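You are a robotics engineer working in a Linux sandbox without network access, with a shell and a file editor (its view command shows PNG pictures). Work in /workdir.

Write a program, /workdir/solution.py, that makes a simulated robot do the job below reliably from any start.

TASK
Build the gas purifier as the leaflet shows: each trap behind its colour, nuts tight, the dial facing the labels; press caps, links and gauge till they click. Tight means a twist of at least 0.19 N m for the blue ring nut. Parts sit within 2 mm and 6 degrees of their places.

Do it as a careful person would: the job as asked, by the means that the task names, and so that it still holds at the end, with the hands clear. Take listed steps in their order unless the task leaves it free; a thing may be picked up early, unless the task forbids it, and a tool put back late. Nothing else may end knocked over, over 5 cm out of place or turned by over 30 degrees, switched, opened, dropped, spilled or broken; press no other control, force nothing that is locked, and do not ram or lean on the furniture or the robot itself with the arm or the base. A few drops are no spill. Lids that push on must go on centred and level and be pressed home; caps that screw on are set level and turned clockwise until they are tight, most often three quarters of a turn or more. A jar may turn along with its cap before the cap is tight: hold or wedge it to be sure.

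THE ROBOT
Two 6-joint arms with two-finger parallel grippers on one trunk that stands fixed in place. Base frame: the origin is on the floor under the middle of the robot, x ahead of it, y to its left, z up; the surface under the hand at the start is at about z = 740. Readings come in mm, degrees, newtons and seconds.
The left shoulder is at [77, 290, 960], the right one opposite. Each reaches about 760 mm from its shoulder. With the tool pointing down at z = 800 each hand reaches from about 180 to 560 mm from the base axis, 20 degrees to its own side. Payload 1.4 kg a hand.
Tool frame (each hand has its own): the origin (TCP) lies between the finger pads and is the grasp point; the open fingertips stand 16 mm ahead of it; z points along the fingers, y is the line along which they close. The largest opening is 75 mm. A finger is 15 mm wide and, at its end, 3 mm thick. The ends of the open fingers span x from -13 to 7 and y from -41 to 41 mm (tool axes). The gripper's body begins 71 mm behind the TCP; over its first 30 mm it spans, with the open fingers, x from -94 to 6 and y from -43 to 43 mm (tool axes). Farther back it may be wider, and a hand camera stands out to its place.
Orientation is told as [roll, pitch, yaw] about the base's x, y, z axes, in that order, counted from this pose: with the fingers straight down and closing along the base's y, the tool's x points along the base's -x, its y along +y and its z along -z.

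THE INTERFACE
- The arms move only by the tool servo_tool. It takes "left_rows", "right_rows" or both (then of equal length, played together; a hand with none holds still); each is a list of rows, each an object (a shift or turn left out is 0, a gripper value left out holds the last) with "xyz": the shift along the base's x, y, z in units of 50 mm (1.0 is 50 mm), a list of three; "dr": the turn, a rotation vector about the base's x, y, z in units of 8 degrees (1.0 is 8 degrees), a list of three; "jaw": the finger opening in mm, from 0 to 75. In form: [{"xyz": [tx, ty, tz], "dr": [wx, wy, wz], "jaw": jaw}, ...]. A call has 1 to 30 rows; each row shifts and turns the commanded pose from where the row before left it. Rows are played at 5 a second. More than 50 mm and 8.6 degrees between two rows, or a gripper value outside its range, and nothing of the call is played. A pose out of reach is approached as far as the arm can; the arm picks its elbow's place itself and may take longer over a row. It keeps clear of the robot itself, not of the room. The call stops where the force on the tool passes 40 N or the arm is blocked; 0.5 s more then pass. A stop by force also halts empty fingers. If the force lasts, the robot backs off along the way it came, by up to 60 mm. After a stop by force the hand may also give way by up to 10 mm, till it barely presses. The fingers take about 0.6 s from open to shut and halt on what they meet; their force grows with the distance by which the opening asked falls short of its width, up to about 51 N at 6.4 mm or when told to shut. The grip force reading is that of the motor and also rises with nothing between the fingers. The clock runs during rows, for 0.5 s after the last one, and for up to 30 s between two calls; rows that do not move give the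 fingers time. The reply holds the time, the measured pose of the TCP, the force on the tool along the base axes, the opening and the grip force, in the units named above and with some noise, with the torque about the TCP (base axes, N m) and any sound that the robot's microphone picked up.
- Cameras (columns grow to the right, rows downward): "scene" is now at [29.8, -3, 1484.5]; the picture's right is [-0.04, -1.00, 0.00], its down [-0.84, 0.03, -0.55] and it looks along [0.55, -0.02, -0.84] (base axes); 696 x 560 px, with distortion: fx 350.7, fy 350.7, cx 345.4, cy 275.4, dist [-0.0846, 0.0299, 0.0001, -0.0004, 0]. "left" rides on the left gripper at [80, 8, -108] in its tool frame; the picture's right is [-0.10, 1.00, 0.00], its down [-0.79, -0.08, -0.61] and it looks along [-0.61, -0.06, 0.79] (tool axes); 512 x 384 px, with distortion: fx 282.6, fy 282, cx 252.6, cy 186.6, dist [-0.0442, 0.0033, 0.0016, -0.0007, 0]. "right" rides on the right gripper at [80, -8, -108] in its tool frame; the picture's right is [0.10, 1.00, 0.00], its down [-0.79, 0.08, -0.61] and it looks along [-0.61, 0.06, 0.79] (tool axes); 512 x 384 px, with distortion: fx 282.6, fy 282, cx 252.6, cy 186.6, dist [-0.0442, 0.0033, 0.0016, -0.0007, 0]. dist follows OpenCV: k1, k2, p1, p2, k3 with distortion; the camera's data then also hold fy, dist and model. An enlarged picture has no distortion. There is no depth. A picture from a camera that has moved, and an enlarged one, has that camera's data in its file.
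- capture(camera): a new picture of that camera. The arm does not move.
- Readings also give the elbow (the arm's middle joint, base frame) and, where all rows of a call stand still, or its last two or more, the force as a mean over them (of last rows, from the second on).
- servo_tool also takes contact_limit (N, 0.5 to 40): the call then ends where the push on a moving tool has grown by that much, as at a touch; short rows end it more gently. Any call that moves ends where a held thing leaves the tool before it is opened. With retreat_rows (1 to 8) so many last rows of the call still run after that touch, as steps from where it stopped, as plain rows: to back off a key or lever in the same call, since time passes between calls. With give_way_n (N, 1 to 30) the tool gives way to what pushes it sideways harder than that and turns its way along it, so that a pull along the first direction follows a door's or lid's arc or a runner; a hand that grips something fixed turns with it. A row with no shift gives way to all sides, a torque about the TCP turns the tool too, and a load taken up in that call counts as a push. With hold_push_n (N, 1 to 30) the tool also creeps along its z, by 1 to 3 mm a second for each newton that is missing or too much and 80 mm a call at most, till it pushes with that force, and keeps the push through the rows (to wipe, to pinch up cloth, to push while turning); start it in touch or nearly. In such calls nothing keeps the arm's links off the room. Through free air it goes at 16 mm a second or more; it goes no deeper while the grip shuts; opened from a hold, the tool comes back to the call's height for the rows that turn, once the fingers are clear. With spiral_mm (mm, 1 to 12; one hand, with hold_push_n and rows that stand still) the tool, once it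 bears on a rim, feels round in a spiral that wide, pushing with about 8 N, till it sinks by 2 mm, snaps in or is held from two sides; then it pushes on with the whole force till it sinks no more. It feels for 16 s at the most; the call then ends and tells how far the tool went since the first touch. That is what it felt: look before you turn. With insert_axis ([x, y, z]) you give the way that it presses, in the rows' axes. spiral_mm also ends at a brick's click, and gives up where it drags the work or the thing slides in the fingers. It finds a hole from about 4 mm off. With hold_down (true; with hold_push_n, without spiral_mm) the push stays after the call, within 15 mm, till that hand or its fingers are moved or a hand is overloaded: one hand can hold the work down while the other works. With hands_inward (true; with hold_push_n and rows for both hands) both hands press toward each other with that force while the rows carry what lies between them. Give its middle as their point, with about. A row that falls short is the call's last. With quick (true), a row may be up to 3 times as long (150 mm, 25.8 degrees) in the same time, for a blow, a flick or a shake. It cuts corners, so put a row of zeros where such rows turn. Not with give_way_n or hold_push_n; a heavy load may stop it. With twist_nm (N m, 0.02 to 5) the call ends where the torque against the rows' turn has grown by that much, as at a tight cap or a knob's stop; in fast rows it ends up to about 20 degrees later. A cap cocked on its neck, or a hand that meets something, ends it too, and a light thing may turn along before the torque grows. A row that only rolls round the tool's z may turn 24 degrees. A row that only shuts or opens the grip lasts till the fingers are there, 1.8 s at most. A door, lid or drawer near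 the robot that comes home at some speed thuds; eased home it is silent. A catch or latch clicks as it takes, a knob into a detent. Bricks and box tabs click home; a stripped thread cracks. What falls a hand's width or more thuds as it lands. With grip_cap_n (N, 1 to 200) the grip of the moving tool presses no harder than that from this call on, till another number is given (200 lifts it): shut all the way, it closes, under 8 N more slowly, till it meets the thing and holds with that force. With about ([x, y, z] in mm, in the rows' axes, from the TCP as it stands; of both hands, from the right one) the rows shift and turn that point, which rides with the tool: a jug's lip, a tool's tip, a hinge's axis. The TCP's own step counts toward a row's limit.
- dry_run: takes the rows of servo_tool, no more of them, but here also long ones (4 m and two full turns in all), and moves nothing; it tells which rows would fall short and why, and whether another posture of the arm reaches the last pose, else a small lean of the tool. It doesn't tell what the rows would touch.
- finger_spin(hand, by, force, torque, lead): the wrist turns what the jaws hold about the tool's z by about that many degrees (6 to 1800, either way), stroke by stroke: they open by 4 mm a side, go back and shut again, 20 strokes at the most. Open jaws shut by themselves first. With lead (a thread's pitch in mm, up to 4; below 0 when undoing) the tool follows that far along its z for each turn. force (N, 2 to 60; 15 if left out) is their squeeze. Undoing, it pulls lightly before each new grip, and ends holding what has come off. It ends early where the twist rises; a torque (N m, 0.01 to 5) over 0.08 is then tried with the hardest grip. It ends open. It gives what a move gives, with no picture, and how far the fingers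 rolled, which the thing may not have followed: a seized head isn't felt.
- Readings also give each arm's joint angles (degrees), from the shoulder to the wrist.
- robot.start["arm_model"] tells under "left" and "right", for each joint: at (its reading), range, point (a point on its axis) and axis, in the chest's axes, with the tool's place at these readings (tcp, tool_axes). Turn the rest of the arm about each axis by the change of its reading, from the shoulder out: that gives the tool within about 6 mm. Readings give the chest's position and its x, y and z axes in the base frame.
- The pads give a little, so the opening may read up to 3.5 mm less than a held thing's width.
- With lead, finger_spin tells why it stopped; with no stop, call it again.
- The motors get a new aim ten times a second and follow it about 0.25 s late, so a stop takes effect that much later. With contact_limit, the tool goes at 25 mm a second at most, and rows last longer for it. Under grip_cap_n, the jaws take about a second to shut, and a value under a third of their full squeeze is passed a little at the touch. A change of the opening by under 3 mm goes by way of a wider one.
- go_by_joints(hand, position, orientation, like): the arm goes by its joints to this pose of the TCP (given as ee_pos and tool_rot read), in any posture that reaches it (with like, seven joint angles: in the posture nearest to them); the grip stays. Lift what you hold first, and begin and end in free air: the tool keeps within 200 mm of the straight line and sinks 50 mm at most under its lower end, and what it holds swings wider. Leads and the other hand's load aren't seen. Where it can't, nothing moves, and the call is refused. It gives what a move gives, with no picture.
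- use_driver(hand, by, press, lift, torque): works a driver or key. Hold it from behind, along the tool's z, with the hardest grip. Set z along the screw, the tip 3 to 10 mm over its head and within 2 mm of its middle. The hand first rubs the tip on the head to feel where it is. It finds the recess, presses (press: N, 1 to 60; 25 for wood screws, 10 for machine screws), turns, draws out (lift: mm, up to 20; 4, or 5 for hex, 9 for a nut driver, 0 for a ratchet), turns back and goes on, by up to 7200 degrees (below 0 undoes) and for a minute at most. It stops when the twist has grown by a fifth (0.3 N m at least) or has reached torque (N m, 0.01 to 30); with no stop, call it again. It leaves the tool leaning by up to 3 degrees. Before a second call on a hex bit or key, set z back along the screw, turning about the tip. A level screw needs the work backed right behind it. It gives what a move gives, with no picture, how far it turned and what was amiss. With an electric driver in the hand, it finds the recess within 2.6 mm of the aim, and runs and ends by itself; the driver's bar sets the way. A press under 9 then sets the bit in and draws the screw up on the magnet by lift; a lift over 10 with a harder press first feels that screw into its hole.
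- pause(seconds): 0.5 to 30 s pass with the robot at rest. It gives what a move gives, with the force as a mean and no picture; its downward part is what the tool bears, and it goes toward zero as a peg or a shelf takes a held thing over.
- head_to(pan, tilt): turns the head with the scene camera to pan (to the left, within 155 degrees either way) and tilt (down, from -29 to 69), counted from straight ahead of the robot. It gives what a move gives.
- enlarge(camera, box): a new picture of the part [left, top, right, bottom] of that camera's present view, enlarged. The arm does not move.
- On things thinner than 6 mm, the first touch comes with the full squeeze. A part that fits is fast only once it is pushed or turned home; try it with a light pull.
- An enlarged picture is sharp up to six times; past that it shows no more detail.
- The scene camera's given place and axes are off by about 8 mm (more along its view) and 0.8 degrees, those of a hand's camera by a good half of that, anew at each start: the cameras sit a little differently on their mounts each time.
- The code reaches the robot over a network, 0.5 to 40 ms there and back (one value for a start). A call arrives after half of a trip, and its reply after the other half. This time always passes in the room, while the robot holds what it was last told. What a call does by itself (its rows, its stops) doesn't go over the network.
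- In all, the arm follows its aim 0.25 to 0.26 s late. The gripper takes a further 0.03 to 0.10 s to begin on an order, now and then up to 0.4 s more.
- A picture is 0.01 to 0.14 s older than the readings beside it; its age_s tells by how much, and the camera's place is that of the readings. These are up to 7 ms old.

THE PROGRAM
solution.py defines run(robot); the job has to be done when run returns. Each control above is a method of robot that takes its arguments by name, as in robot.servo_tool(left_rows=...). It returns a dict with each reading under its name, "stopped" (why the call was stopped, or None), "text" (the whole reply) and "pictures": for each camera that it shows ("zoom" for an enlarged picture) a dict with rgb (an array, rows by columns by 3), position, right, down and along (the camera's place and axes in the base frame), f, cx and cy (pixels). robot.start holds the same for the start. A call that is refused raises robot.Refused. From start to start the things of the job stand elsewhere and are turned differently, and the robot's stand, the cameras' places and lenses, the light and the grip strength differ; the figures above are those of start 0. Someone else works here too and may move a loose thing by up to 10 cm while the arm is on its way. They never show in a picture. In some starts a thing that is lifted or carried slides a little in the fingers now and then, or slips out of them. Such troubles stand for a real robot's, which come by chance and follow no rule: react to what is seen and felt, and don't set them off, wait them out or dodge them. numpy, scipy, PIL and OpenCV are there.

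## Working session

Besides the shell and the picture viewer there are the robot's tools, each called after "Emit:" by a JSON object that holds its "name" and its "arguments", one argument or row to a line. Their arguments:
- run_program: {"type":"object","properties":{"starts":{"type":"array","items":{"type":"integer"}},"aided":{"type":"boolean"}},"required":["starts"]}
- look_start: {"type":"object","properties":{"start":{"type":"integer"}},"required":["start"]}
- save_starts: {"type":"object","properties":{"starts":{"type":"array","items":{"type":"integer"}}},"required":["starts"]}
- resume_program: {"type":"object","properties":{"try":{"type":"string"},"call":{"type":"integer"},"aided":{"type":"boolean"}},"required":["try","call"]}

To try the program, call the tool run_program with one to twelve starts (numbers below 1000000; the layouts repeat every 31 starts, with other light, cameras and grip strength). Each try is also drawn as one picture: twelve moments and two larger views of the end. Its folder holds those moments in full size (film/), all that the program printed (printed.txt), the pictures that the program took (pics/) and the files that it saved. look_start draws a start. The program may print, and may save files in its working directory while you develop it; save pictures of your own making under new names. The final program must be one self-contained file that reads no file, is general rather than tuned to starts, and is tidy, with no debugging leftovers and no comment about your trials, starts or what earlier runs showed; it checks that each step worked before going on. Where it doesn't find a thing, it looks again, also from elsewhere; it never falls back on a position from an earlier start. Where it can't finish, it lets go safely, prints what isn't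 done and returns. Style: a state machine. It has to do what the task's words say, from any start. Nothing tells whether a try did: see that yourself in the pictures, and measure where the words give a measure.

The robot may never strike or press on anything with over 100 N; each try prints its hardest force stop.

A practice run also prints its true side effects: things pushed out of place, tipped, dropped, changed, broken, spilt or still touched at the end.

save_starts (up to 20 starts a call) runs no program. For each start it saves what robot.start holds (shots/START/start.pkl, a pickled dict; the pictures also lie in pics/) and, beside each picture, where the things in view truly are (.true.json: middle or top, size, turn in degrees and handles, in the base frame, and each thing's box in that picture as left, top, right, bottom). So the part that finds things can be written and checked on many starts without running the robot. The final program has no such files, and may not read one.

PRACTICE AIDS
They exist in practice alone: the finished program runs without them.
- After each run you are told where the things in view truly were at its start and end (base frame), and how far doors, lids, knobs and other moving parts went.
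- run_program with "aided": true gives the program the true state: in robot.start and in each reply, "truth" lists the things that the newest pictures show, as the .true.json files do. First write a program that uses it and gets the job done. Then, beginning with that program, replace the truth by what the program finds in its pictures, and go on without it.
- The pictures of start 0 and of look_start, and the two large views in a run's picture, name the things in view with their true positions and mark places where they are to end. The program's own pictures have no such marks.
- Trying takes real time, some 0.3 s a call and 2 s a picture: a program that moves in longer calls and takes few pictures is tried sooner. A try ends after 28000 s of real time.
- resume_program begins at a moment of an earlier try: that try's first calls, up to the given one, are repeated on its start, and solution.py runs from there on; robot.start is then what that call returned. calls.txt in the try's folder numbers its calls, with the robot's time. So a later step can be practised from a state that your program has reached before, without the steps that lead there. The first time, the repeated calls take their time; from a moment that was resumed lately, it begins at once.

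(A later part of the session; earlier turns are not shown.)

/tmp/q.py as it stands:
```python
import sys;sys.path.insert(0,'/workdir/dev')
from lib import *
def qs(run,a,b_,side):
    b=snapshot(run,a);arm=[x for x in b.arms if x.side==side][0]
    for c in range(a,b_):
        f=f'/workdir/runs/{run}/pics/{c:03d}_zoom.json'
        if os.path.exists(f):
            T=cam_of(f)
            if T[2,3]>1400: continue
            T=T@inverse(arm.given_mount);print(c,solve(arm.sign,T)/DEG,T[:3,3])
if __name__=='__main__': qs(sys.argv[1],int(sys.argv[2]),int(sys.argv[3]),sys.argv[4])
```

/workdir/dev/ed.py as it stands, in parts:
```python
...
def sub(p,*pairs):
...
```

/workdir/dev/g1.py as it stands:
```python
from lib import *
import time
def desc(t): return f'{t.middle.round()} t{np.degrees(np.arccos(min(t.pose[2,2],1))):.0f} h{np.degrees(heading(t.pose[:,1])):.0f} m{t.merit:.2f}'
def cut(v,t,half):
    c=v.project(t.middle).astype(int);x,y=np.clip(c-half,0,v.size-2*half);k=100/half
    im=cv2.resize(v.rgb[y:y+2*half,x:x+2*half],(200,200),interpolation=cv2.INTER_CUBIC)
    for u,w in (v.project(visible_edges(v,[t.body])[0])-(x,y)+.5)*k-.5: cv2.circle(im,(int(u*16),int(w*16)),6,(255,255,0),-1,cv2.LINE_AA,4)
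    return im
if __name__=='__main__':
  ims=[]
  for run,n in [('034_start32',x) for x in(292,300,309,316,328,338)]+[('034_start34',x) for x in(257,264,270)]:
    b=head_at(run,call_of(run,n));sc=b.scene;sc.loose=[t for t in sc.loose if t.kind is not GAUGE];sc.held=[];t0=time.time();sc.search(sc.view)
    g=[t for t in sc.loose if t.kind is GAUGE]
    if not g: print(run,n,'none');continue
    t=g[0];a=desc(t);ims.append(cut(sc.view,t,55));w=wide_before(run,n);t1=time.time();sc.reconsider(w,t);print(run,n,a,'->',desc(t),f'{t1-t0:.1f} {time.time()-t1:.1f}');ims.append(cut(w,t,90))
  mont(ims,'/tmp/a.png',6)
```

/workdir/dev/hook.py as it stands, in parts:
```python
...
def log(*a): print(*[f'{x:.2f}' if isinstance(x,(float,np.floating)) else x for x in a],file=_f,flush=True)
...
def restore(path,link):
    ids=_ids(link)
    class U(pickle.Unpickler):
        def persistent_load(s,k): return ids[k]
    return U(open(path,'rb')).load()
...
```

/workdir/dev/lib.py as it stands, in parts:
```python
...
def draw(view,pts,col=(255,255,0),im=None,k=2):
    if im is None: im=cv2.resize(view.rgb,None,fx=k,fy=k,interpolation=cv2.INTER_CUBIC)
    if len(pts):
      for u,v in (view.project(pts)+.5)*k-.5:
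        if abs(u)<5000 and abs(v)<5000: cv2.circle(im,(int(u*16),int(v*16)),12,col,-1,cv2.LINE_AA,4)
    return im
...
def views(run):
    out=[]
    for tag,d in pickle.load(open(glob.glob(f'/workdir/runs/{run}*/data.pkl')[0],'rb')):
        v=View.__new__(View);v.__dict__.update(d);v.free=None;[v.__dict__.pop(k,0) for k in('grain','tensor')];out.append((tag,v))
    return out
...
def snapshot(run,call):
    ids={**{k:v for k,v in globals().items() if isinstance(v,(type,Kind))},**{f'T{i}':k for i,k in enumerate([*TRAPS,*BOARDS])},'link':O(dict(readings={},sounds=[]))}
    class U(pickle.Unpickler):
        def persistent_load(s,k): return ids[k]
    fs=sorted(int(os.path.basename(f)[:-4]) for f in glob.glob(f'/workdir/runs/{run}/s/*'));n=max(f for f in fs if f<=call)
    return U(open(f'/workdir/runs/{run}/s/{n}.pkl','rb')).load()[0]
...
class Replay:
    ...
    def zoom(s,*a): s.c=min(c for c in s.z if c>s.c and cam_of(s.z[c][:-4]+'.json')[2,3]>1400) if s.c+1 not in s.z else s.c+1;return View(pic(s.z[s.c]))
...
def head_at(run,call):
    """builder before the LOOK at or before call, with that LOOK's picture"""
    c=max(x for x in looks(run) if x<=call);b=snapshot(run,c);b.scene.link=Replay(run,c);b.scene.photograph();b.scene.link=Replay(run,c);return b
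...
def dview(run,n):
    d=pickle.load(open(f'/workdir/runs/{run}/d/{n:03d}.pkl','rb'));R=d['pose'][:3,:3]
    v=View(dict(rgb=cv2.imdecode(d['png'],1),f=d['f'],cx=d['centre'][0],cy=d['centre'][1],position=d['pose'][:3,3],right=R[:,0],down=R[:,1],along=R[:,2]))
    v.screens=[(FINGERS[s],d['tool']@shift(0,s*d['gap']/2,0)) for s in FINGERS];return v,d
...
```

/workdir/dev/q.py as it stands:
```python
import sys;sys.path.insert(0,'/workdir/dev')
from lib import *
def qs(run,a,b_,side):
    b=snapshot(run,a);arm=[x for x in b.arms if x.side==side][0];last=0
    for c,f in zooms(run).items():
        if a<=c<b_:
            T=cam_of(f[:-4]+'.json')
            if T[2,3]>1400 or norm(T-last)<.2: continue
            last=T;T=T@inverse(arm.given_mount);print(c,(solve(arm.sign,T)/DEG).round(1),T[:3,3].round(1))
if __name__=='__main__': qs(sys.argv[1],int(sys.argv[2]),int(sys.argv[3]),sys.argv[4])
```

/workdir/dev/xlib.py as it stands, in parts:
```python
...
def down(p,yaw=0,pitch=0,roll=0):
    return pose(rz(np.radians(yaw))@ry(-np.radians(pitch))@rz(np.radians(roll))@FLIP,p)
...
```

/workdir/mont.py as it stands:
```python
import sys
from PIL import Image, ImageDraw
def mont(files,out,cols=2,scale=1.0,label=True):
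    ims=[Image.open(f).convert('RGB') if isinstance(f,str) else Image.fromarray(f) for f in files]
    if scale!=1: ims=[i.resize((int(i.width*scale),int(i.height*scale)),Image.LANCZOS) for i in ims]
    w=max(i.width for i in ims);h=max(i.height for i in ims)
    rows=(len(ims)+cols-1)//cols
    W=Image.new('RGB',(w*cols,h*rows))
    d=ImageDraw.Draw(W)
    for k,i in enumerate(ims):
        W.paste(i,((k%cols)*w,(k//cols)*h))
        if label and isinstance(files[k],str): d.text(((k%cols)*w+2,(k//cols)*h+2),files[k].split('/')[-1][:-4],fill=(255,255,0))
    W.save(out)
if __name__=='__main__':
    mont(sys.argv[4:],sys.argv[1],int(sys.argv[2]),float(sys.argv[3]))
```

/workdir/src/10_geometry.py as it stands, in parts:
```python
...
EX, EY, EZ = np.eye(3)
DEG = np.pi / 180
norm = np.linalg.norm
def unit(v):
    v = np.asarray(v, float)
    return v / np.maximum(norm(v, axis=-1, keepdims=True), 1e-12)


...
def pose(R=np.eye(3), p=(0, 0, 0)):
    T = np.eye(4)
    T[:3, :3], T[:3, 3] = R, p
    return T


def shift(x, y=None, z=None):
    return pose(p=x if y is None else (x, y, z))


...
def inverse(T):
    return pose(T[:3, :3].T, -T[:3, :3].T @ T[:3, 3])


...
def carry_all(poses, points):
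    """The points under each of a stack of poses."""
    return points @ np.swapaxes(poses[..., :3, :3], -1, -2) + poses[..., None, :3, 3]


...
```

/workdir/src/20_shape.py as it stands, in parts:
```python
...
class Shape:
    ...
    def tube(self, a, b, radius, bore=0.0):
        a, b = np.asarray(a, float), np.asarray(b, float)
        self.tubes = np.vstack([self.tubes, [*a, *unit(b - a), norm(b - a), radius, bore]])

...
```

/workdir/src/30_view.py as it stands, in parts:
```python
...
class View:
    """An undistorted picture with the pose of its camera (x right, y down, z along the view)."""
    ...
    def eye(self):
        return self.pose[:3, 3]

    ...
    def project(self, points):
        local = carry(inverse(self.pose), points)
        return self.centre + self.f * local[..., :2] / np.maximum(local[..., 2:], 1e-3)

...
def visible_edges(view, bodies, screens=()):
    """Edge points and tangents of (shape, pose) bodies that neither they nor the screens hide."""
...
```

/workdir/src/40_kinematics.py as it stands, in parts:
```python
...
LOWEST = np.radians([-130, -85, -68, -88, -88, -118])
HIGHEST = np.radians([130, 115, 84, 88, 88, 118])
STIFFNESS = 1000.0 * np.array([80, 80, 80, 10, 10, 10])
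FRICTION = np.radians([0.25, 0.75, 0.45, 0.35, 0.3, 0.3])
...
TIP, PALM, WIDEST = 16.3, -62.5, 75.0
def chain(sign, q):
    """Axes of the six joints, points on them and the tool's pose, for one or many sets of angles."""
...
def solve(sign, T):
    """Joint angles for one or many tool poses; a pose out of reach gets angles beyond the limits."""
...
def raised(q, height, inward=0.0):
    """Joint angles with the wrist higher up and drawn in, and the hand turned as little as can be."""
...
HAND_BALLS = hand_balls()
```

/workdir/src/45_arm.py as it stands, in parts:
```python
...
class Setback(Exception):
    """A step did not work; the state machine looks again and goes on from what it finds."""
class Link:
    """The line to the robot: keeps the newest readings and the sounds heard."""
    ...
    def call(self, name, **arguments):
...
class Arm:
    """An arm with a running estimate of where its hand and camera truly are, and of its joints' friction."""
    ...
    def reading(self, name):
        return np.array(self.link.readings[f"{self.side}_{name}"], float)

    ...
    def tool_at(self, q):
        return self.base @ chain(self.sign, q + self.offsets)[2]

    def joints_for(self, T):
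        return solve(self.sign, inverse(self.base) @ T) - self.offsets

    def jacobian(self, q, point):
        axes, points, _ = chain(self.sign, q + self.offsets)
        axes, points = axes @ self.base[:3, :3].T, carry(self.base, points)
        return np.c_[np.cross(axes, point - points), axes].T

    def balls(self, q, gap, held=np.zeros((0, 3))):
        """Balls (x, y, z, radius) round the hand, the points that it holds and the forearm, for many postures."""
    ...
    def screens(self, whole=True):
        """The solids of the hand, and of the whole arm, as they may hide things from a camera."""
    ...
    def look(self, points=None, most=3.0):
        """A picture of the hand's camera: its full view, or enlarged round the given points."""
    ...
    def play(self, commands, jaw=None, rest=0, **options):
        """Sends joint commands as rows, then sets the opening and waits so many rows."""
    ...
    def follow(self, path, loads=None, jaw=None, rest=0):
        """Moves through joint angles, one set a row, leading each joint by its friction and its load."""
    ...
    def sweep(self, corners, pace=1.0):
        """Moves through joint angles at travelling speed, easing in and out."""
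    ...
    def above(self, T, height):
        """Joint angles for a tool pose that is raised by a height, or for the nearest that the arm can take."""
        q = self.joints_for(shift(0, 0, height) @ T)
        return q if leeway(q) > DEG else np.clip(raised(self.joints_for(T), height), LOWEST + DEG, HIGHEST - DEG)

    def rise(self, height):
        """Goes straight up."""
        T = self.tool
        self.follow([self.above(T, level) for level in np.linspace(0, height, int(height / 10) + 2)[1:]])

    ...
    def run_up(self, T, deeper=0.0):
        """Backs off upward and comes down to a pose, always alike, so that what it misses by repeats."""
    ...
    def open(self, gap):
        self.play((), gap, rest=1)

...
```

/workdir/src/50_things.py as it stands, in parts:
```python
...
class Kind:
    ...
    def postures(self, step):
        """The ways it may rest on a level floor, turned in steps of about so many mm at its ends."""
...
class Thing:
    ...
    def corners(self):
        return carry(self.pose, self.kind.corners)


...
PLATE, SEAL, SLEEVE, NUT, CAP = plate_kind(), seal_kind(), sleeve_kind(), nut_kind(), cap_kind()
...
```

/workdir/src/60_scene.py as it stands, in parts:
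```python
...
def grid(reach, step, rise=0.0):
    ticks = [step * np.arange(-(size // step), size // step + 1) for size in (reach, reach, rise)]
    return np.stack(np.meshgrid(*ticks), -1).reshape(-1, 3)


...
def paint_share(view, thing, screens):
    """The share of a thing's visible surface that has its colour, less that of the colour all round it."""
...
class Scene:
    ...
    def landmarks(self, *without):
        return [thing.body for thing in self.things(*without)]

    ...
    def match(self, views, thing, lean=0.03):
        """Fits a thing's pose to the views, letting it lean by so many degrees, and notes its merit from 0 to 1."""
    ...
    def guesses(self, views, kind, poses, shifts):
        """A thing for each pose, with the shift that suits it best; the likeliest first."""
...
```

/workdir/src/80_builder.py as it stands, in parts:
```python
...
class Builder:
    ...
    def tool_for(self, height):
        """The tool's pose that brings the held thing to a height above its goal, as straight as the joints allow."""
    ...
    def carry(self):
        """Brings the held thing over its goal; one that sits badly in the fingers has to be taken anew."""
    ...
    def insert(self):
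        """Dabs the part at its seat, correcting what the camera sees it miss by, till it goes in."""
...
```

View /tmp/a.jpg

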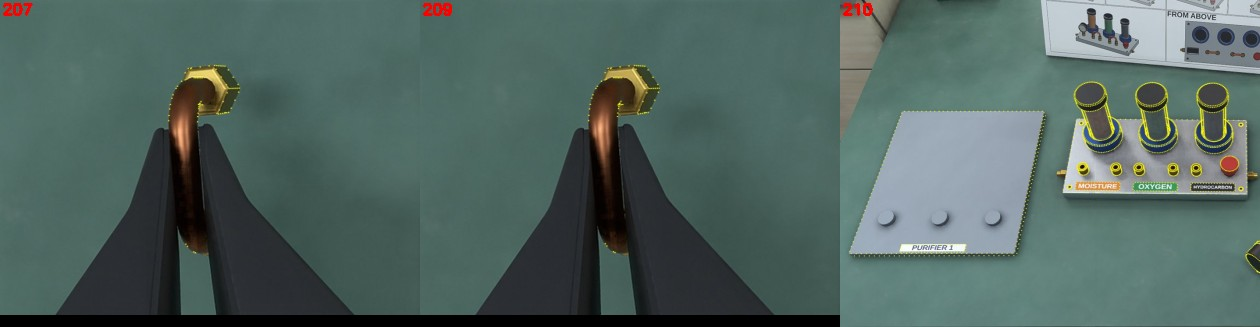

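```bash
cd /workdir && sed -n '1396,1418p' runs/034_start37/calls.txt | tr '\n' ';'; cat > /tmp/x.py <<'E'
def run(robot):
    link=Link(robot);b,_=restore('/workdir/runs/034_start37/s/1402.pkl',link);arm=b.arms[0];arm.aim=b.arms[1].aim=None
    b.arms[1].sweep([b.arms[1].home]);U=shift(0,0,25)
    def st(tag): log(tag,arm.q/DEG,(solve(1,arm.aim)-arm.q)/DEG,arm.reading('ft_force'),[l for l in link.readings['text'].splitlines() if not l.startswith(('left','right','chest','head','time'))])
    q=arm.joints_for(U@b.tool_for(0));arm.sweep([raised(q,100)]);st('high')
    arm.sweep([arm.above(U@b.tool_for(0),22)]);arm.play((),rest=1);st('hover')
    for i in range(3): arm.run_up(U@b.tool_for(6));st('run')
    for i in range(3): arm.run_up(b.tool_for(6));st('low')
    log(link.readings['text'])
E
./mk "$(cat /tmp/x.py)"
```

```text
1396 1451.2 s enlarge;1397 1451.7 s enlarge;1398 1453.0 s servo_tool;1399 1454.3 s servo_tool;1400 1456.8 s servo_tool;1401 1457.8 s servo_tool;1402 1459.1 s servo_tool;1403 1464.2 s servo_tool;1404 1464.9 s servo_tool;1405 1464.9 s enlarge;1406 1464.9 s enlarge;1407 1465.0 s enlarge;1408 1467.3 s servo_tool;1409 1467.3 s enlarge;1410 1467.3 s enlarge;1411 1470.3 s servo_tool;1412 1470.3 s enlarge;1413 1470.3 s enlarge;1414 1471.5 s servo_tool;1415 1472.6 s servo_tool;1416 1473.7 s servo_tool;1417 1475.0 s servo_tool;1418 1478.5 s servo_tool;
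```

Emit:
{"name": "run_program", "arguments": {
  "starts": [37],
  "aided": true
}}

```text
start 37: the program ran to its end; ended at 22 s after 12 calls; force stops 0; side effects: gas sleeve2 is still touched; picture: runs/036_start37/film.png
truly, at the start (base frame, mm): purifier plate middle [510.0, 100.0, 763.0], turned -90.0 degrees; seal disc middle [403.0, 481.0, 757.0], turned -90.0 degrees; orange moisture trap middle [483.0, 329.0, 793.0], turned -90.0 degrees; clear guard sleeve middle [318.0, 519.0, 785.0], turned 130.0 degrees; seal disc middle [403.0, 405.0, 757.0], turned -90.0 degrees; green oxygen trap middle [455.0, 586.0, 756.0], turned 21.0 degrees; clear guard sleeve middle [389.0, 563.0, 785.0], turned -163.0 degrees; seal disc middle [403.0, 329.0, 757.0], turned -90.0 degrees; black hydrocarbon trap middle [483.0, 405.0, 793.0], turned -90.0 degrees; clear guard sleeve middle [371.0, 215.0, 785.0], turned 54.0 degrees; blue ring nut middle [407.0, -129.0, 757.0], turned -90.0 degrees; sleeve cap middle [313.0, 91.0, 747.0], turned -1.0 degrees; blue ring nut middle [407.0, -205.0, 757.0], turned -90.0 degrees; sleeve cap middle [643.0, -212.0, 747.0], turned 179.0 degrees; blue ring nut middle [407.0, -281.0, 757.0], turned -90.0 degrees; sleeve cap middle [446.0, -355.0, 747.0], turned 155.0 degrees
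truly, at the end (base frame, mm): purifier plate middle [510.0, 100.0, 763.0], turned -90.0 degrees; seal disc middle [403.0, 481.0, 757.0], turned -90.0 degrees; orange moisture trap middle [483.0, 329.0, 793.0], turned -90.0 degrees; clear guard sleeve middle [318.0, 519.0, 785.0], turned 130.0 degrees; seal disc middle [403.0, 405.0, 757.0], turned -90.0 degrees; green oxygen trap middle [455.0, 586.0, 756.0], turned 21.0 degrees; clear guard sleeve middle [389.0, 563.0, 785.0], turned -163.0 degrees; seal disc middle [403.0, 329.0, 757.0], turned -90.0 degrees; black hydrocarbon trap middle [483.0, 405.0, 793.0], turned -90.0 degrees; clear guard sleeve middle [360.0, 218.0, 788.0], turned 56.0 degrees; blue ring nut middle [407.0, -129.0, 757.0], turned -90.0 degrees; sleeve cap middle [313.0, 91.0, 747.0], turned -1.0 degrees; blue ring nut middle [407.0, -205.0, 757.0], turned -90.0 degrees; sleeve cap middle [643.0, -212.0, 747.0], turned 179.0 degrees; blue ring nut middle [407.0, -281.0, 757.0], turned -90.0 degrees; sleeve cap middle [446.0, -355.0, 747.0], turned 155.0 degrees
```

```bash
cd /workdir && ./L 036_start37 | cut -c1-250
```

```text
high [-12.5 36.4 -5.2 82.3 -23.7 -1.6] [-0.3 0.9 -0.9 0.8 -0.4 0.1] [-2. 1. -0.5] []
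hover [-12.6 42.4 1. 72.2 -24.4 -2.6] [-0.2 2.1 0.7 -3.9 0.3 0.5] [-0.1 0.2 6.6] []
run [-12.4 43.3 1.1 72.7 -24.5 -3.1] [-0.4 3.2 1.3 -7. 1. 1.] [1. 0.7 12.5] []
run [-12.4 43.3 1.2 72.7 -24.3 -3.3] [-0.4 3.1 1.3 -7.1 0.8 1.2] [1.3 -0.1 12.4] []
run [-12.4 43.2 1.3 72.8 -24. -3.5] [-0.4 3.2 1.2 -7.2 0.6 1.4] [1.3 0.7 12.2] []
 ! force left [2.0, 2.0, 22.4]
low [-12.1 44. 1.1 73.3 -22.8 -4.7] [-0.7 5.6 2.1 -11.6 -0.6 2.5] [2. 2. 22.4] []
 ! force left [2.2, 2.2, 23.1]
low [-12. 44.3 1. 73.7 -22.6 -4.4] [-0.8 5.4 2.2 -11.9 -0.8 2.3] [2.2 2.2 23.1] []
 ! force left [1.8, 1.3, 21.7]
low [-12.2 44.3 0.8 73.6 -23. -4.6] [-0.7 5.4 2.3 -11.9 -0.4 2.5] [1.8 1.3 21.7] []
time: 22.2
left_ee_pos: [312.5, 175.7, 841.0]
left_tool_rot: [-20.6, 30.4, -7.2]
left_ft_force: [1.8, 1.3, 21.7]
left_moment: [1.13, -1.03, -0.05]
left_finger_gap: 74.4
left_gripper_force: 0.1
left_joint angles: [12.1, 44.3, 0.0, 90.8, 73.6, 66.9, 4.7]
left_elbow: [260.1, 258.0, 1148.3]
right_ee_pos: [172.9, -512.7, 1090.4]
right_tool_rot: [0.1, -22.4, -62.1]
right_ft_force: [0.7, 0.2, 0.1]
right_moment: [0.01, 0.02, 0.04]
right_finger_gap: 75.1
right_gripper_force: 0.0
right_joint angles: [-62.1, -12.3, 0.0, 89.9, 80.1, 89.8, -0.1]
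right_elbow: [44.3, -266.6, 1219.3]
left joints allow a turn about the tool's z of: [120.0, -120.0]
chest position: [-0.2, -0.2, 959.8]
chest axes: [[1.0, 0.0, 0.0002], [0.0, 1.0, 0.0001], [-0.0002, -0.0001, 1.0]]
head pan, tilt: [14.6, 62.7]
```

```bash
cd /workdir && cat > /tmp/x.py <<'E'
def run(robot):
    link=Link(robot);L,R=Arm(link,'left'),Arm(link,'right');out=[]
    rng=np.random.default_rng(0);Q=rng.uniform(LOWEST+.1,HIGHEST-.1,(300000,6));T=chain(-1,Q)[2];C=T@R.mount
    def aim(eye,target):
        c=norm(C[:,:3,3]-eye,axis=1)+500*norm(C[:,:3,2]-unit(target-C[:,:3,3]),axis=1)+1e3*(T[:,2,3]<950)+1e3*(T[:,1,3]>50);return Q[c.argmin()]
    L.sweep([np.radians([0,10,0,45,0,0])])
    R.sweep([aim((420,-120,1180),np.array([420,300,1190]))])
    for q in ([0,10,0,45,0,0],[0,10,0,45,0,90],[0,10,0,80,0,-90],[0,10,0,-20,0,0],[0,10,0,45,-85,0]):
        L.sweep([np.radians(q)]);L.play((),rest=2);v=R.look();h=link.zoom('scene',View(robot.capture(camera='scene')['pictures']['scene']).given,L.balls(L.q,75)[:,:3]+rng.normal(0,25,(len(HAND_BALLS)+5,3)),2)
        out+=[((L.q,'r'),dict(rgb=v.rgb,pose=v.pose,f=v.f,centre=v.centre,size=v.size)),((L.q,'h'),dict(rgb=h.rgb,pose=h.pose,f=h.f,centre=h.centre,size=h.size))]
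    pickle.dump(out,open('data.pkl','wb'))
E
./mk "$(cat /tmp/x.py)"
```

```text
(no output)
```

Emit:
{"name": "run_program", "arguments": {
  "starts": [9],
  "aided": true
}}

```text
start 9: the program ran to its end; ended at 34 s after 29 calls; force stops 0; side effects: none; picture: runs/037_start9/film.png
truly, at the start (base frame, mm): purifier plate middle [413.0, 55.0, 763.0], turned -176.0 degrees; seal disc middle [403.0, 431.0, 757.0], turned -90.0 degrees; orange moisture trap middle [483.0, 279.0, 793.0], turned -90.0 degrees; clear guard sleeve middle [352.0, 511.0, 785.0], turned -5.0 degrees; seal disc middle [403.0, 355.0, 757.0], turned -90.0 degrees; green oxygen trap middle [464.0, 456.0, 793.0], turned -141.0 degrees; clear guard sleeve middle [609.0, 157.0, 785.0], turned 85.0 degrees; seal disc middle [403.0, 279.0, 757.0], turned -90.0 degrees; black hydrocarbon trap middle [483.0, 355.0, 793.0], turned -90.0 degrees; clear guard sleeve middle [318.0, 221.0, 785.0], turned -161.0 degrees; blue ring nut middle [407.0, -179.0, 757.0], turned -90.0 degrees; sleeve cap middle [645.0, -274.0, 747.0], turned 135.0 degrees; blue ring nut middle [407.0, -255.0, 757.0], turned -90.0 degrees; sleeve cap middle [299.0, -208.0, 747.0], turned -115.0 degrees; blue ring nut middle [407.0, -331.0, 757.0], turned -90.0 degrees; sleeve cap middle [530.0, -404.0, 747.0], turned -38.0 degrees
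truly, at the end (base frame, mm): purifier plate middle [413.0, 55.0, 763.0], turned -176.0 degrees; seal disc middle [403.0, 431.0, 757.0], turned -90.0 degrees; orange moisture trap middle [483.0, 279.0, 793.0], turned -90.0 degrees; clear guard sleeve middle [352.0, 511.0, 785.0], turned -5.0 degrees; seal disc middle [403.0, 355.0, 757.0], turned -90.0 degrees; green oxygen trap middle [464.0, 456.0, 793.0], turned -141.0 degrees; clear guard sleeve middle [609.0, 157.0, 785.0], turned 85.0 degrees; seal disc middle [403.0, 279.0, 757.0], turned -90.0 degrees; black hydrocarbon trap middle [483.0, 355.0, 793.0], turned -90.0 degrees; clear guard sleeve middle [318.0, 221.0, 785.0], turned -161.0 degrees; blue ring nut middle [407.0, -179.0, 757.0], turned -90.0 degrees; sleeve cap middle [645.0, -274.0, 747.0], turned 135.0 degrees; sleeve cap middle [299.0, -208.0, 747.0], turned -115.0 degrees; sleeve cap middle [530.0, -404.0, 747.0], turned -38.0 degrees; copper link middle [371.0, -82.0, 760.0], turned -164.0 degrees; copper link middle [628.0, -164.0, 760.0], turned -115.0 degrees
```

```bash
cd /workdir && cat > dev/w1.py <<'E'
from lib import *
b=snapshot('034_start33',20);arm=b.arms[0];arm.base=np.eye(4);arm.offsets=np.zeros(6);ims=[]
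for i,((q,tag),v) in enumerate(views('037')):
    if i not in (0,2,4,8,1,7): continue
    B=arm.balls(q,75);m=np.zeros(v.rgb.shape[:2],np.uint8);z=carry(inverse(v.pose),B[:,:3])[:,2]
    for p,r in zip(v.project(B[:,:3]),B[:,3]*v.f/z): cv2.circle(m,tuple(map(int,p)),int(r),255,-1)
    im=v.rgb.copy();cv2.drawContours(im,cv2.findContours(m,cv2.RETR_LIST,cv2.CHAIN_APPROX_NONE)[0],-1,(255,255,0),1)
    P=v.project(chain(1,q)[1][2:5]).astype(int);cv2.polylines(im,[P],False,(255,0,0),1)
    c=P[2];x,y=np.clip(c-140,0,v.size-280);ims.append(cv2.resize(im[y:y+280,x:x+280] if tag=='r' else im[:,70:630],(440,440),interpolation=cv2.INTER_CUBIC))
mont(ims,'/tmp/a.png',3)
E
cat runs/037*/printed.txt | tail -5; cd dev; python3 w1.py
```

```text
(no output)
```

View /tmp/a.png

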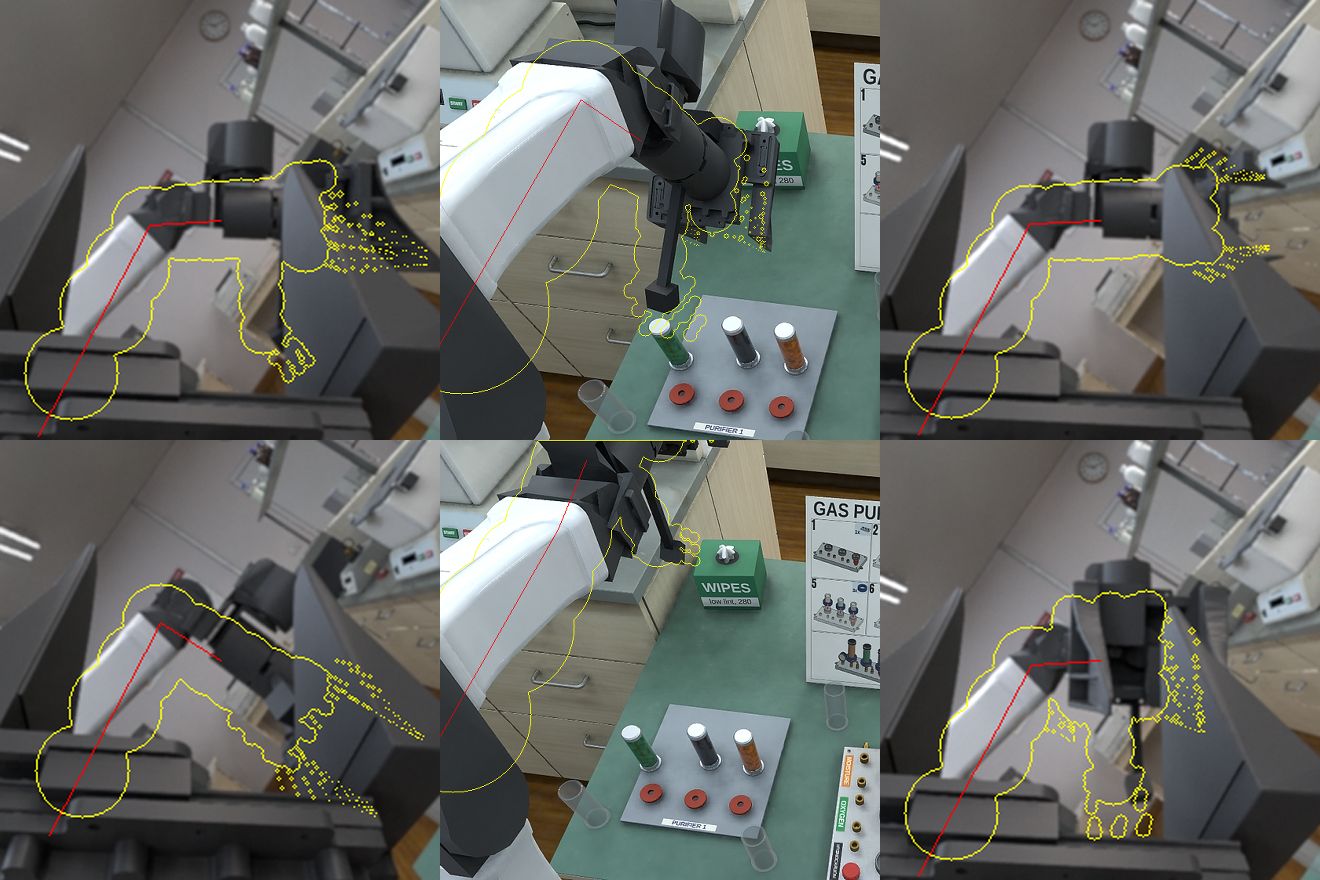

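```bash
cd /workdir
./R 034_start41 1515 1565 6 | head -22; ./R 034_start34 545 640 3 | grep -v absorb | head -30; ls runs/034_start41/v | tail -3; cat > /tmp/a.py <<'E'
import sys;sys.path.insert(0,'dev')
from lib import *
b=head_at('034_start41',1556);sc=b.scene;v=sc.view;p=sc.plate;T=p.pose
print(sc.match([v],copy(p)).merit,paint_share(v,p,sc.screens(v,p)));p.pose=sc.guesses([v],PLATE,[T],grid(30,2))[0].pose;print(p.pose[:3,3]-T[:3,3],sc.match([v],p).merit);p.pose=T
im=draw(v,visible_edges(v,sc.landmarks())[0],k=1);c=v.project(p.middle).astype(int);cv2.imwrite('/tmp/a.jpg',im[c[1]-200:c[1]+130,c[0]-260:c[0]+260,::-1])
E
python3 /tmp/a.py
```

```text
GRASP c1518
 gap 5.60
CARRY c1523
 #229 see_load 0.59/76 [0.9 -1.5 2][-0.9 8.7 -0.2]
 miss [-11 1.7 33][-0.2 8.5 -0.2] #230 0.70/75 F [0.2 -0.7 -0.9] 
INSERT c1529
 miss [1 2.7 12.8][0 0.3 0.5] #231 0.69/75 F [0.1 0.4 0.4] 
 miss [-1.8 -1.4 8.1][0.1 0.2 0.1] #232 0.62/73 F [-0.7 0.4 3.6] 
 miss [0.3 -0.5 6.2][-0.1 -0 0.1] #233 0.67/73 F [1.4 1.2 2.4] 
 miss [-2.4 0.6 8.3][-0.1 0.6 0.2] #234 0.67/73 F [1.2 0.8 3.1] 
 miss [0.2 0.3 4.9][-0 0.1 0.1] #235 0.64/73 F [0.3 -0.3 0.5] 
PRESS c1544
 ! heard: snap
 miss [0.1 0.2 -0.5][0.4 -0.4 0.1] #236 0.67/62 F [-0.7 -0.2 6.9] 
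 HOME link left 28 [-0.1 0.1 0.6]
 #237 absorb 0.71/1104 [1 1.7 3.3][-0.3 -0.2 0.1]
 #238 check 0.63/80 [-0.2 -0.1 0.4][-0.5 -0.2 1.5]
SETBACK LOOK the plate is not in view
SETBACK LOOK the plate is not in view
CARRY c547
 #126 see_load 0.60/215 [-0 0.4 -0.4][-0.1 0.3 -0.1]
 miss [-4 2 101.1][-0 1.1 -0.2] #127 0.59/221 F [3.3 0.2 -0.5] true[-1.4 -0.5 -0.1]1
INSERT c552
 miss [-1.9 2.2 85][-0 0.8 0.2] #128 0.62/209 F [-1 -0.1 0.7] true[-1.4 -0.7 0]1
 miss [-0.9 -0.9 69.6][0.3 0.9 -0.2] #129 0.58/177 F [0.9 -0.2 -0.5] true[-0.5 -0.6 0.4]1
 #131 check 0.52/192 [0.5 0.1 -0.3][-0.2 0.2 0]
 plate 0.60 #132
MOVE nut left cost7.6 g17 [632 145 781] p54>54 seat [632 145 769] stroke25
TIGHTEN c575
SETBACK TIGHTEN the fingers missed the nut
 plate 0.60 #135
MOVE nut left cost8.2 g17 [632 145 781] p54>54 seat [632 145 769] stroke25
TIGHTEN c602
SETBACK TIGHTEN the fingers missed the nut
 plate 0.60 #138
MOVE nut left cost8.8 g15 [632 145 781] p44>44 seat [632 145 769] stroke20
TIGHTEN c629
 turned 1029.00 true[-0.2 0.5 -0.5]0
236_press_see_load.jpg
237_check_absorb.jpg
238_check_check.jpg
0.11952594886119074 0.5
[0. 0. 0.] 0.24432587399526431
```

View /tmp/a.jpg

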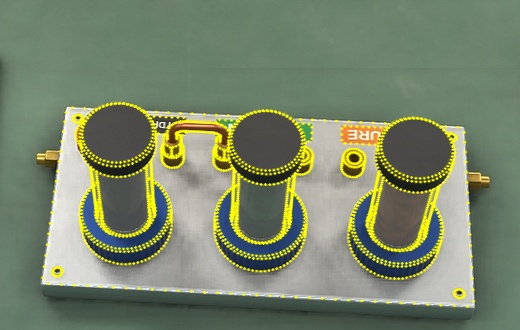

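```bash
cd /workdir && ./R 034_start34 575 640 3 | grep absorb; sed -n '576,596p' runs/034_start34/calls.txt | tr '\n' ';' | sed 's/servo_tool//g;s/ s / /g'; python3 dev/q.py 034_start34 575 640 left; ./V 034_start34 3 400 134 137 140
```

```text
 #133 absorb 0.42/894 [0.4 0.2 -0.9][-0.1 -0.1 -0]
 #134 absorb 0.41/1091 [0.7 0.9 -0.9][-0.2 0 -0.1]
 #136 absorb 0.40/825 [0.3 -0 0.5][-0.1 0.1 -0.1]
 #137 absorb 0.41/1089 [0.3 -0.7 -0.6][-0.1 -0 -0.2]
 #139 absorb 0.47/1014 [0.8 0.8 2.5][0.1 -0 0.1]
 #140 absorb 0.41/1212 [-0.6 1.7 -2.4][-0 0 0.1]
576 564.1 ;577 564.8 go_by_joints;578 569.6 ;579 569.6 enlarge;580 572.2 ;581 572.2 enlarge;582 574.0 ;583 575.0 ;584 576.1 ;585 577.1 ;586 578.0 ;587 578.8 ;588 579.9 ;589 581.3 ;590 582.6 ;591 583.4 go_by_joints;592 584.5 ;593 586.9 ;594 591.5 ;595 591.5 enlarge;596 591.6 enlarge;579 [ -3.4  52.  -34.4  41.4 -48.7  55.3] [619.8 165.6 911.5]
581 [ -3.3  56.7 -24.8  26.8 -48.9  55.5] [621.7 166.5 833.6]
606 [ -3.1  53.3 -36.7  42.1 -49.1  55.7] [625.4 167.3 913. ]
608 [ -3.1  57.1 -25.5  27.6 -49.1  55.7] [621.8 167.3 833. ]
633 [ -6.4  57.6 -48.9  53.6 -38.6  54.2] [624.4 160.7 911.1]
635 [ -6.   58.9 -34.2  37.4 -38.8  54.6] [626.  164.3 836.9]
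```

View /tmp/a.jpg

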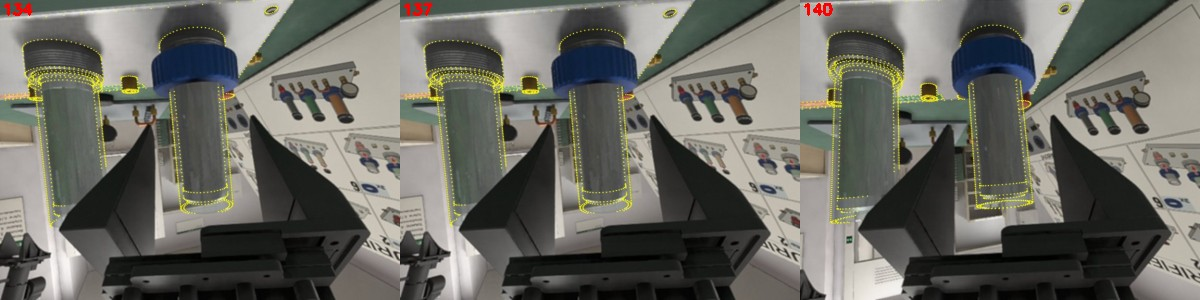

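```bash
cd /workdir && grep -h turned runs/034*/log.txt | awk '{printf "%d ",$2}'; echo; cat dev/ed.py; cat dev/f2.py; PYTHONPATH=dev python3 - <<'E'
from ed import sub
sub(40,'[-130, -85, -68,','[-130, -85, -60,',
'TIP, PALM, WIDEST = 16.3, -62.5, 75.0\n','''TIP, PALM, WIDEST = 16.3, -62.5, 75.0
TRUNK_EDGE = np.array([163.0, 0, 850])
GUARDED = np.array([(98, 0, -107, 12), (-47, -16, -72, 63), (-47, 16, -72, 63), (0, 0, 0, 43), (-44, 0, -166, 36)])
''',
'def leeway(q):...8<...def raised','''def leeway(q):
    """The angle by which the joints stay within their limits and the hand clear of the upper arm and the trunk."""
    folding = (69 + 12 * (1 - np.cos(q[..., 5]))) * DEG - q[..., 2] - 0.42 * q[..., 3]
    ahead, _, above = np.moveaxis(carry_all(chain(1, q)[2], GUARDED[:, :3]) - TRUNK_EDGE, -1, 0)
    trunk = (off_corner(ahead, above) - GUARDED[:, 3]).min(-1) * DEG / 2
    return np.min([np.minimum(q - LOWEST, HIGHEST - q).min(-1), folding, trunk], 0)


''','512 ** 2','508 ** 2',
'FINGERS = {side','''MOTOR_BALLS = np.array([(21 * np.cos(a), 21 * np.sin(a), 76, 20) for a in np.arange(6) * np.pi / 3] + [(0, 0, 50, 40)])
FINGERS = {side''')
sub(10,'def heading(v):','''def off_corner(a, b):
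    """The distance from a square corner, given those from its two faces; below zero inside."""
    return np.hypot(np.maximum(a, 0), np.maximum(b, 0)) + np.minimum(np.maximum(a, b), 0)


def heading(v):''')
sub(55,'        side = np.hypot(...8<...        least[near]','        gap = off_corner(off_corner(x, y) - rounding, z)\n')
sub(45,'        """Balls (x, y, z, radius) round the hand,...8<...    def screens','''        """Balls (x, y, z, radius) round the hand, what it holds, the wrist and the forearm, for many postures."""
        axes, points, T = chain(self.sign, q + self.offsets)
        hand = np.vstack([HAND_BALLS, np.c_[held, np.zeros((len(held), 2))]])
        opened = hand[:, 4:] * (np.asarray(gap)[..., None] / 2 * T[..., :3, 1])[..., None, :]
        side, up = axes[..., 3, :], axes[..., 4, :]
        motor = points[..., 4:5, :] + MOTOR_BALLS[:, :3] @ np.stack([np.cross(side, up), side, up], -2)
        shares = np.array([[0, 0.5, 0.5], [0, 1, 0], [0.2, 0.8, 0], [0.4, 0.6, 0], [0.7, 0.3, 0]])
        centres = np.concatenate([carry_all(T, hand[:, :3]) + opened, motor, shares @ points[..., 2:5, :]], -2)
        return np.insert(carry(self.base, centres), 3, np.r_[hand[:, 3], MOTOR_BALLS[:, 3], 42, 42, 45, 50, 50], -1)

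''',
'        points = chain(self.sign, self.q + self.offsets)[1]\n','''        axes, points, _ = chain(self.sign, self.q + self.offsets)
        limbs.tube(points[4], points[4] + 95 * axes[4], 38)
''',
'''        self.link.call("go_by_joints", hand=self.side, position=self.reading("ee_pos").tolist(),
                       orientation=self.reading("tool_rot").tolist())
''','''        with suppress(Setback):
            self.link.call("go_by_joints", hand=self.side, position=self.reading("ee_pos").tolist(),
                           orientation=self.reading("tool_rot").tolist())
''','LOWEST - 3 * DEG, HIGHEST','LOWEST - DEG, HIGHEST',
'reply["text"].splitlines()[-1])\n','''"a pose is out of reach")

    def expect(self, q):
        """Makes sure that the big joints have got to their angles: what holds the arm back shows in no force."""
        if np.abs(self.q - q)[:3].max() > 2.5 * DEG:
            self.play((), rest=1)
        if np.abs(self.q - q)[:3].max() > 2.5 * DEG:
            raise Setback(f"the {self.side} arm is held back")
''',
'        self.play(np.array(commands), jaw, rest)\n','''        self.play(np.array(commands), jaw, rest)
''',
'        self.follow(path, **how)\n','''        self.follow(path, **how)
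        self.expect(path[-1])
''',
'for joint in fine.T]).T)\n','''for joint in fine.T]).T)
        self.expect(corners[-1])
''',
'''            away = norm(self.tool_at(way)''','''            free -= 10 * np.maximum(min(*leeway(way[[0, -1]]), DEG) - leeway(way), 0) / DEG
            away = norm(self.tool_at(way)''',
'    def rise(self, height):...8<...    def park','''    def rise(self, height, ahead=0.0):
        """Goes straight up, or up and away from the trunk."""
        T, shares = self.tool, np.linspace(0, 1, int(max(height, ahead) / 10) + 2)[1:]
        self.follow([self.above(shift(share * ahead, 0, 0) @ T, share * height) for share in shares])

''',
'def run_up(self, T, deeper=0.0):','def run_up(self, T, deeper=0.0, force=0.0, point=(0, 0, 0)):',
'''        self.play(way - sense * FRICTION, rest=1)
''','''        if force:
            way = np.vstack([way, down[-1] + np.outer((0.5, 1), self.loads(down[-1:], -force * EZ, point))])
        self.play(way - sense * FRICTION, rest=1)
''',
'def loads(self, path, force, point, twist=0.0):...8<...    def open','''def loads(self, path, force, point):
        """Joint leads that make a point in the tool's frame push with a force."""
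        return [self.jacobian(q, carry(self.tool_at(q), point))[:3].T @ force / STIFFNESS for q in path]

''')
sub(10,'from copy import copy','from contextlib import suppress\nfrom copy import copy')
E
```

```text
1026 981 1014 1029 924 1030 1009 1026 922 1036 966 1021 940 969 1010 
import glob
def sub(p,*pairs):
    p=glob.glob(f'/workdir/src/{p}*')[0] if isinstance(p,int) else p
    s=open(p).read()
    for a,b in zip(pairs[::2],pairs[1::2]):
        if '...8<...' in a:
            x,y=a.split('...8<...');assert s.count(x)==1,(p,x,s.count(x));i=s.index(x);j=s.index(y,i+len(x));s=s[:i]+b+s[j:];continue
        assert s.count(a)==1,(p,a,s.count(a));s=s.replace(a,b)
    open(p,'w').write(s)
from lib import *
from f1 import arms,pitch_of
import time
def one(n):
    sc,_,_=saved_scene(n,pics=False);pl=Planner(sc,arms);t0=time.process_time();out=f'{n} h{pl.hardship(sc.plate.pose,99):.1f}:'
    goal=pl.plate_goal()
    while goal is not None:
        m=pl.drag(goal)
        if not m: out+=' NODRAG';break
        if m.thing.kind is SOCKET: out+=f' DRAG{m.arm.side[0]} {screw_of(goal@inverse(sc.plate.pose),sc.plate.middle)[[0,1,5]]} h{pl.hardship(goal,99):.1f}';sc.plate.pose=goal;break
        out+=' A'+m.thing.kind.name;m.thing.pose=m.goal
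    while m:=pl.fetch_early(): out+=' E'+m.thing.kind.name;m.thing.pose=m.goal
    for step in leaflet():
        for job in sorted(step,key=lambda j:-(sc.plate.pose@j.seat)[0,3]):
            for k in range(5):
                m=pl.fit(job);u=''
                if not m: m=pl.unblock(job);u='U'
                if not m: out+=f' FAIL {job.kind.name}'+str([(t.middle.round().tolist(),float(pl.picks(t)[0].min().round(1))) for t in sc.loose if t.kind is job.kind]);break
                G=m.thing.kind.grasps[m.grasp]
                if u or k>1 or m.goal[2,2]<.9 or m.cost>11: out+=f' {u}{m.thing.kind.name[:3]}{m.arm.side[0].upper()}{pitch_of(m.tool):.0f}>{pitch_of(m.goal@G):.0f}'+(f'({m.cost:.0f})' if m.job else '~' if m.goal[2,2]>.99 else '_')
                m.thing.pose=m.goal
                if m.job: sc.loose.remove(m.thing);sc.fitted.append(m.thing);break
    return out+f' {time.process_time()-t0:.0f}s'
if __name__=='__main__':
    import multiprocessing as mp
    with mp.Pool(2) as p:
        for o in p.imap(one,[int(a) for a in sys.argv[1:]] or range(31)): print(o,flush=True)
```

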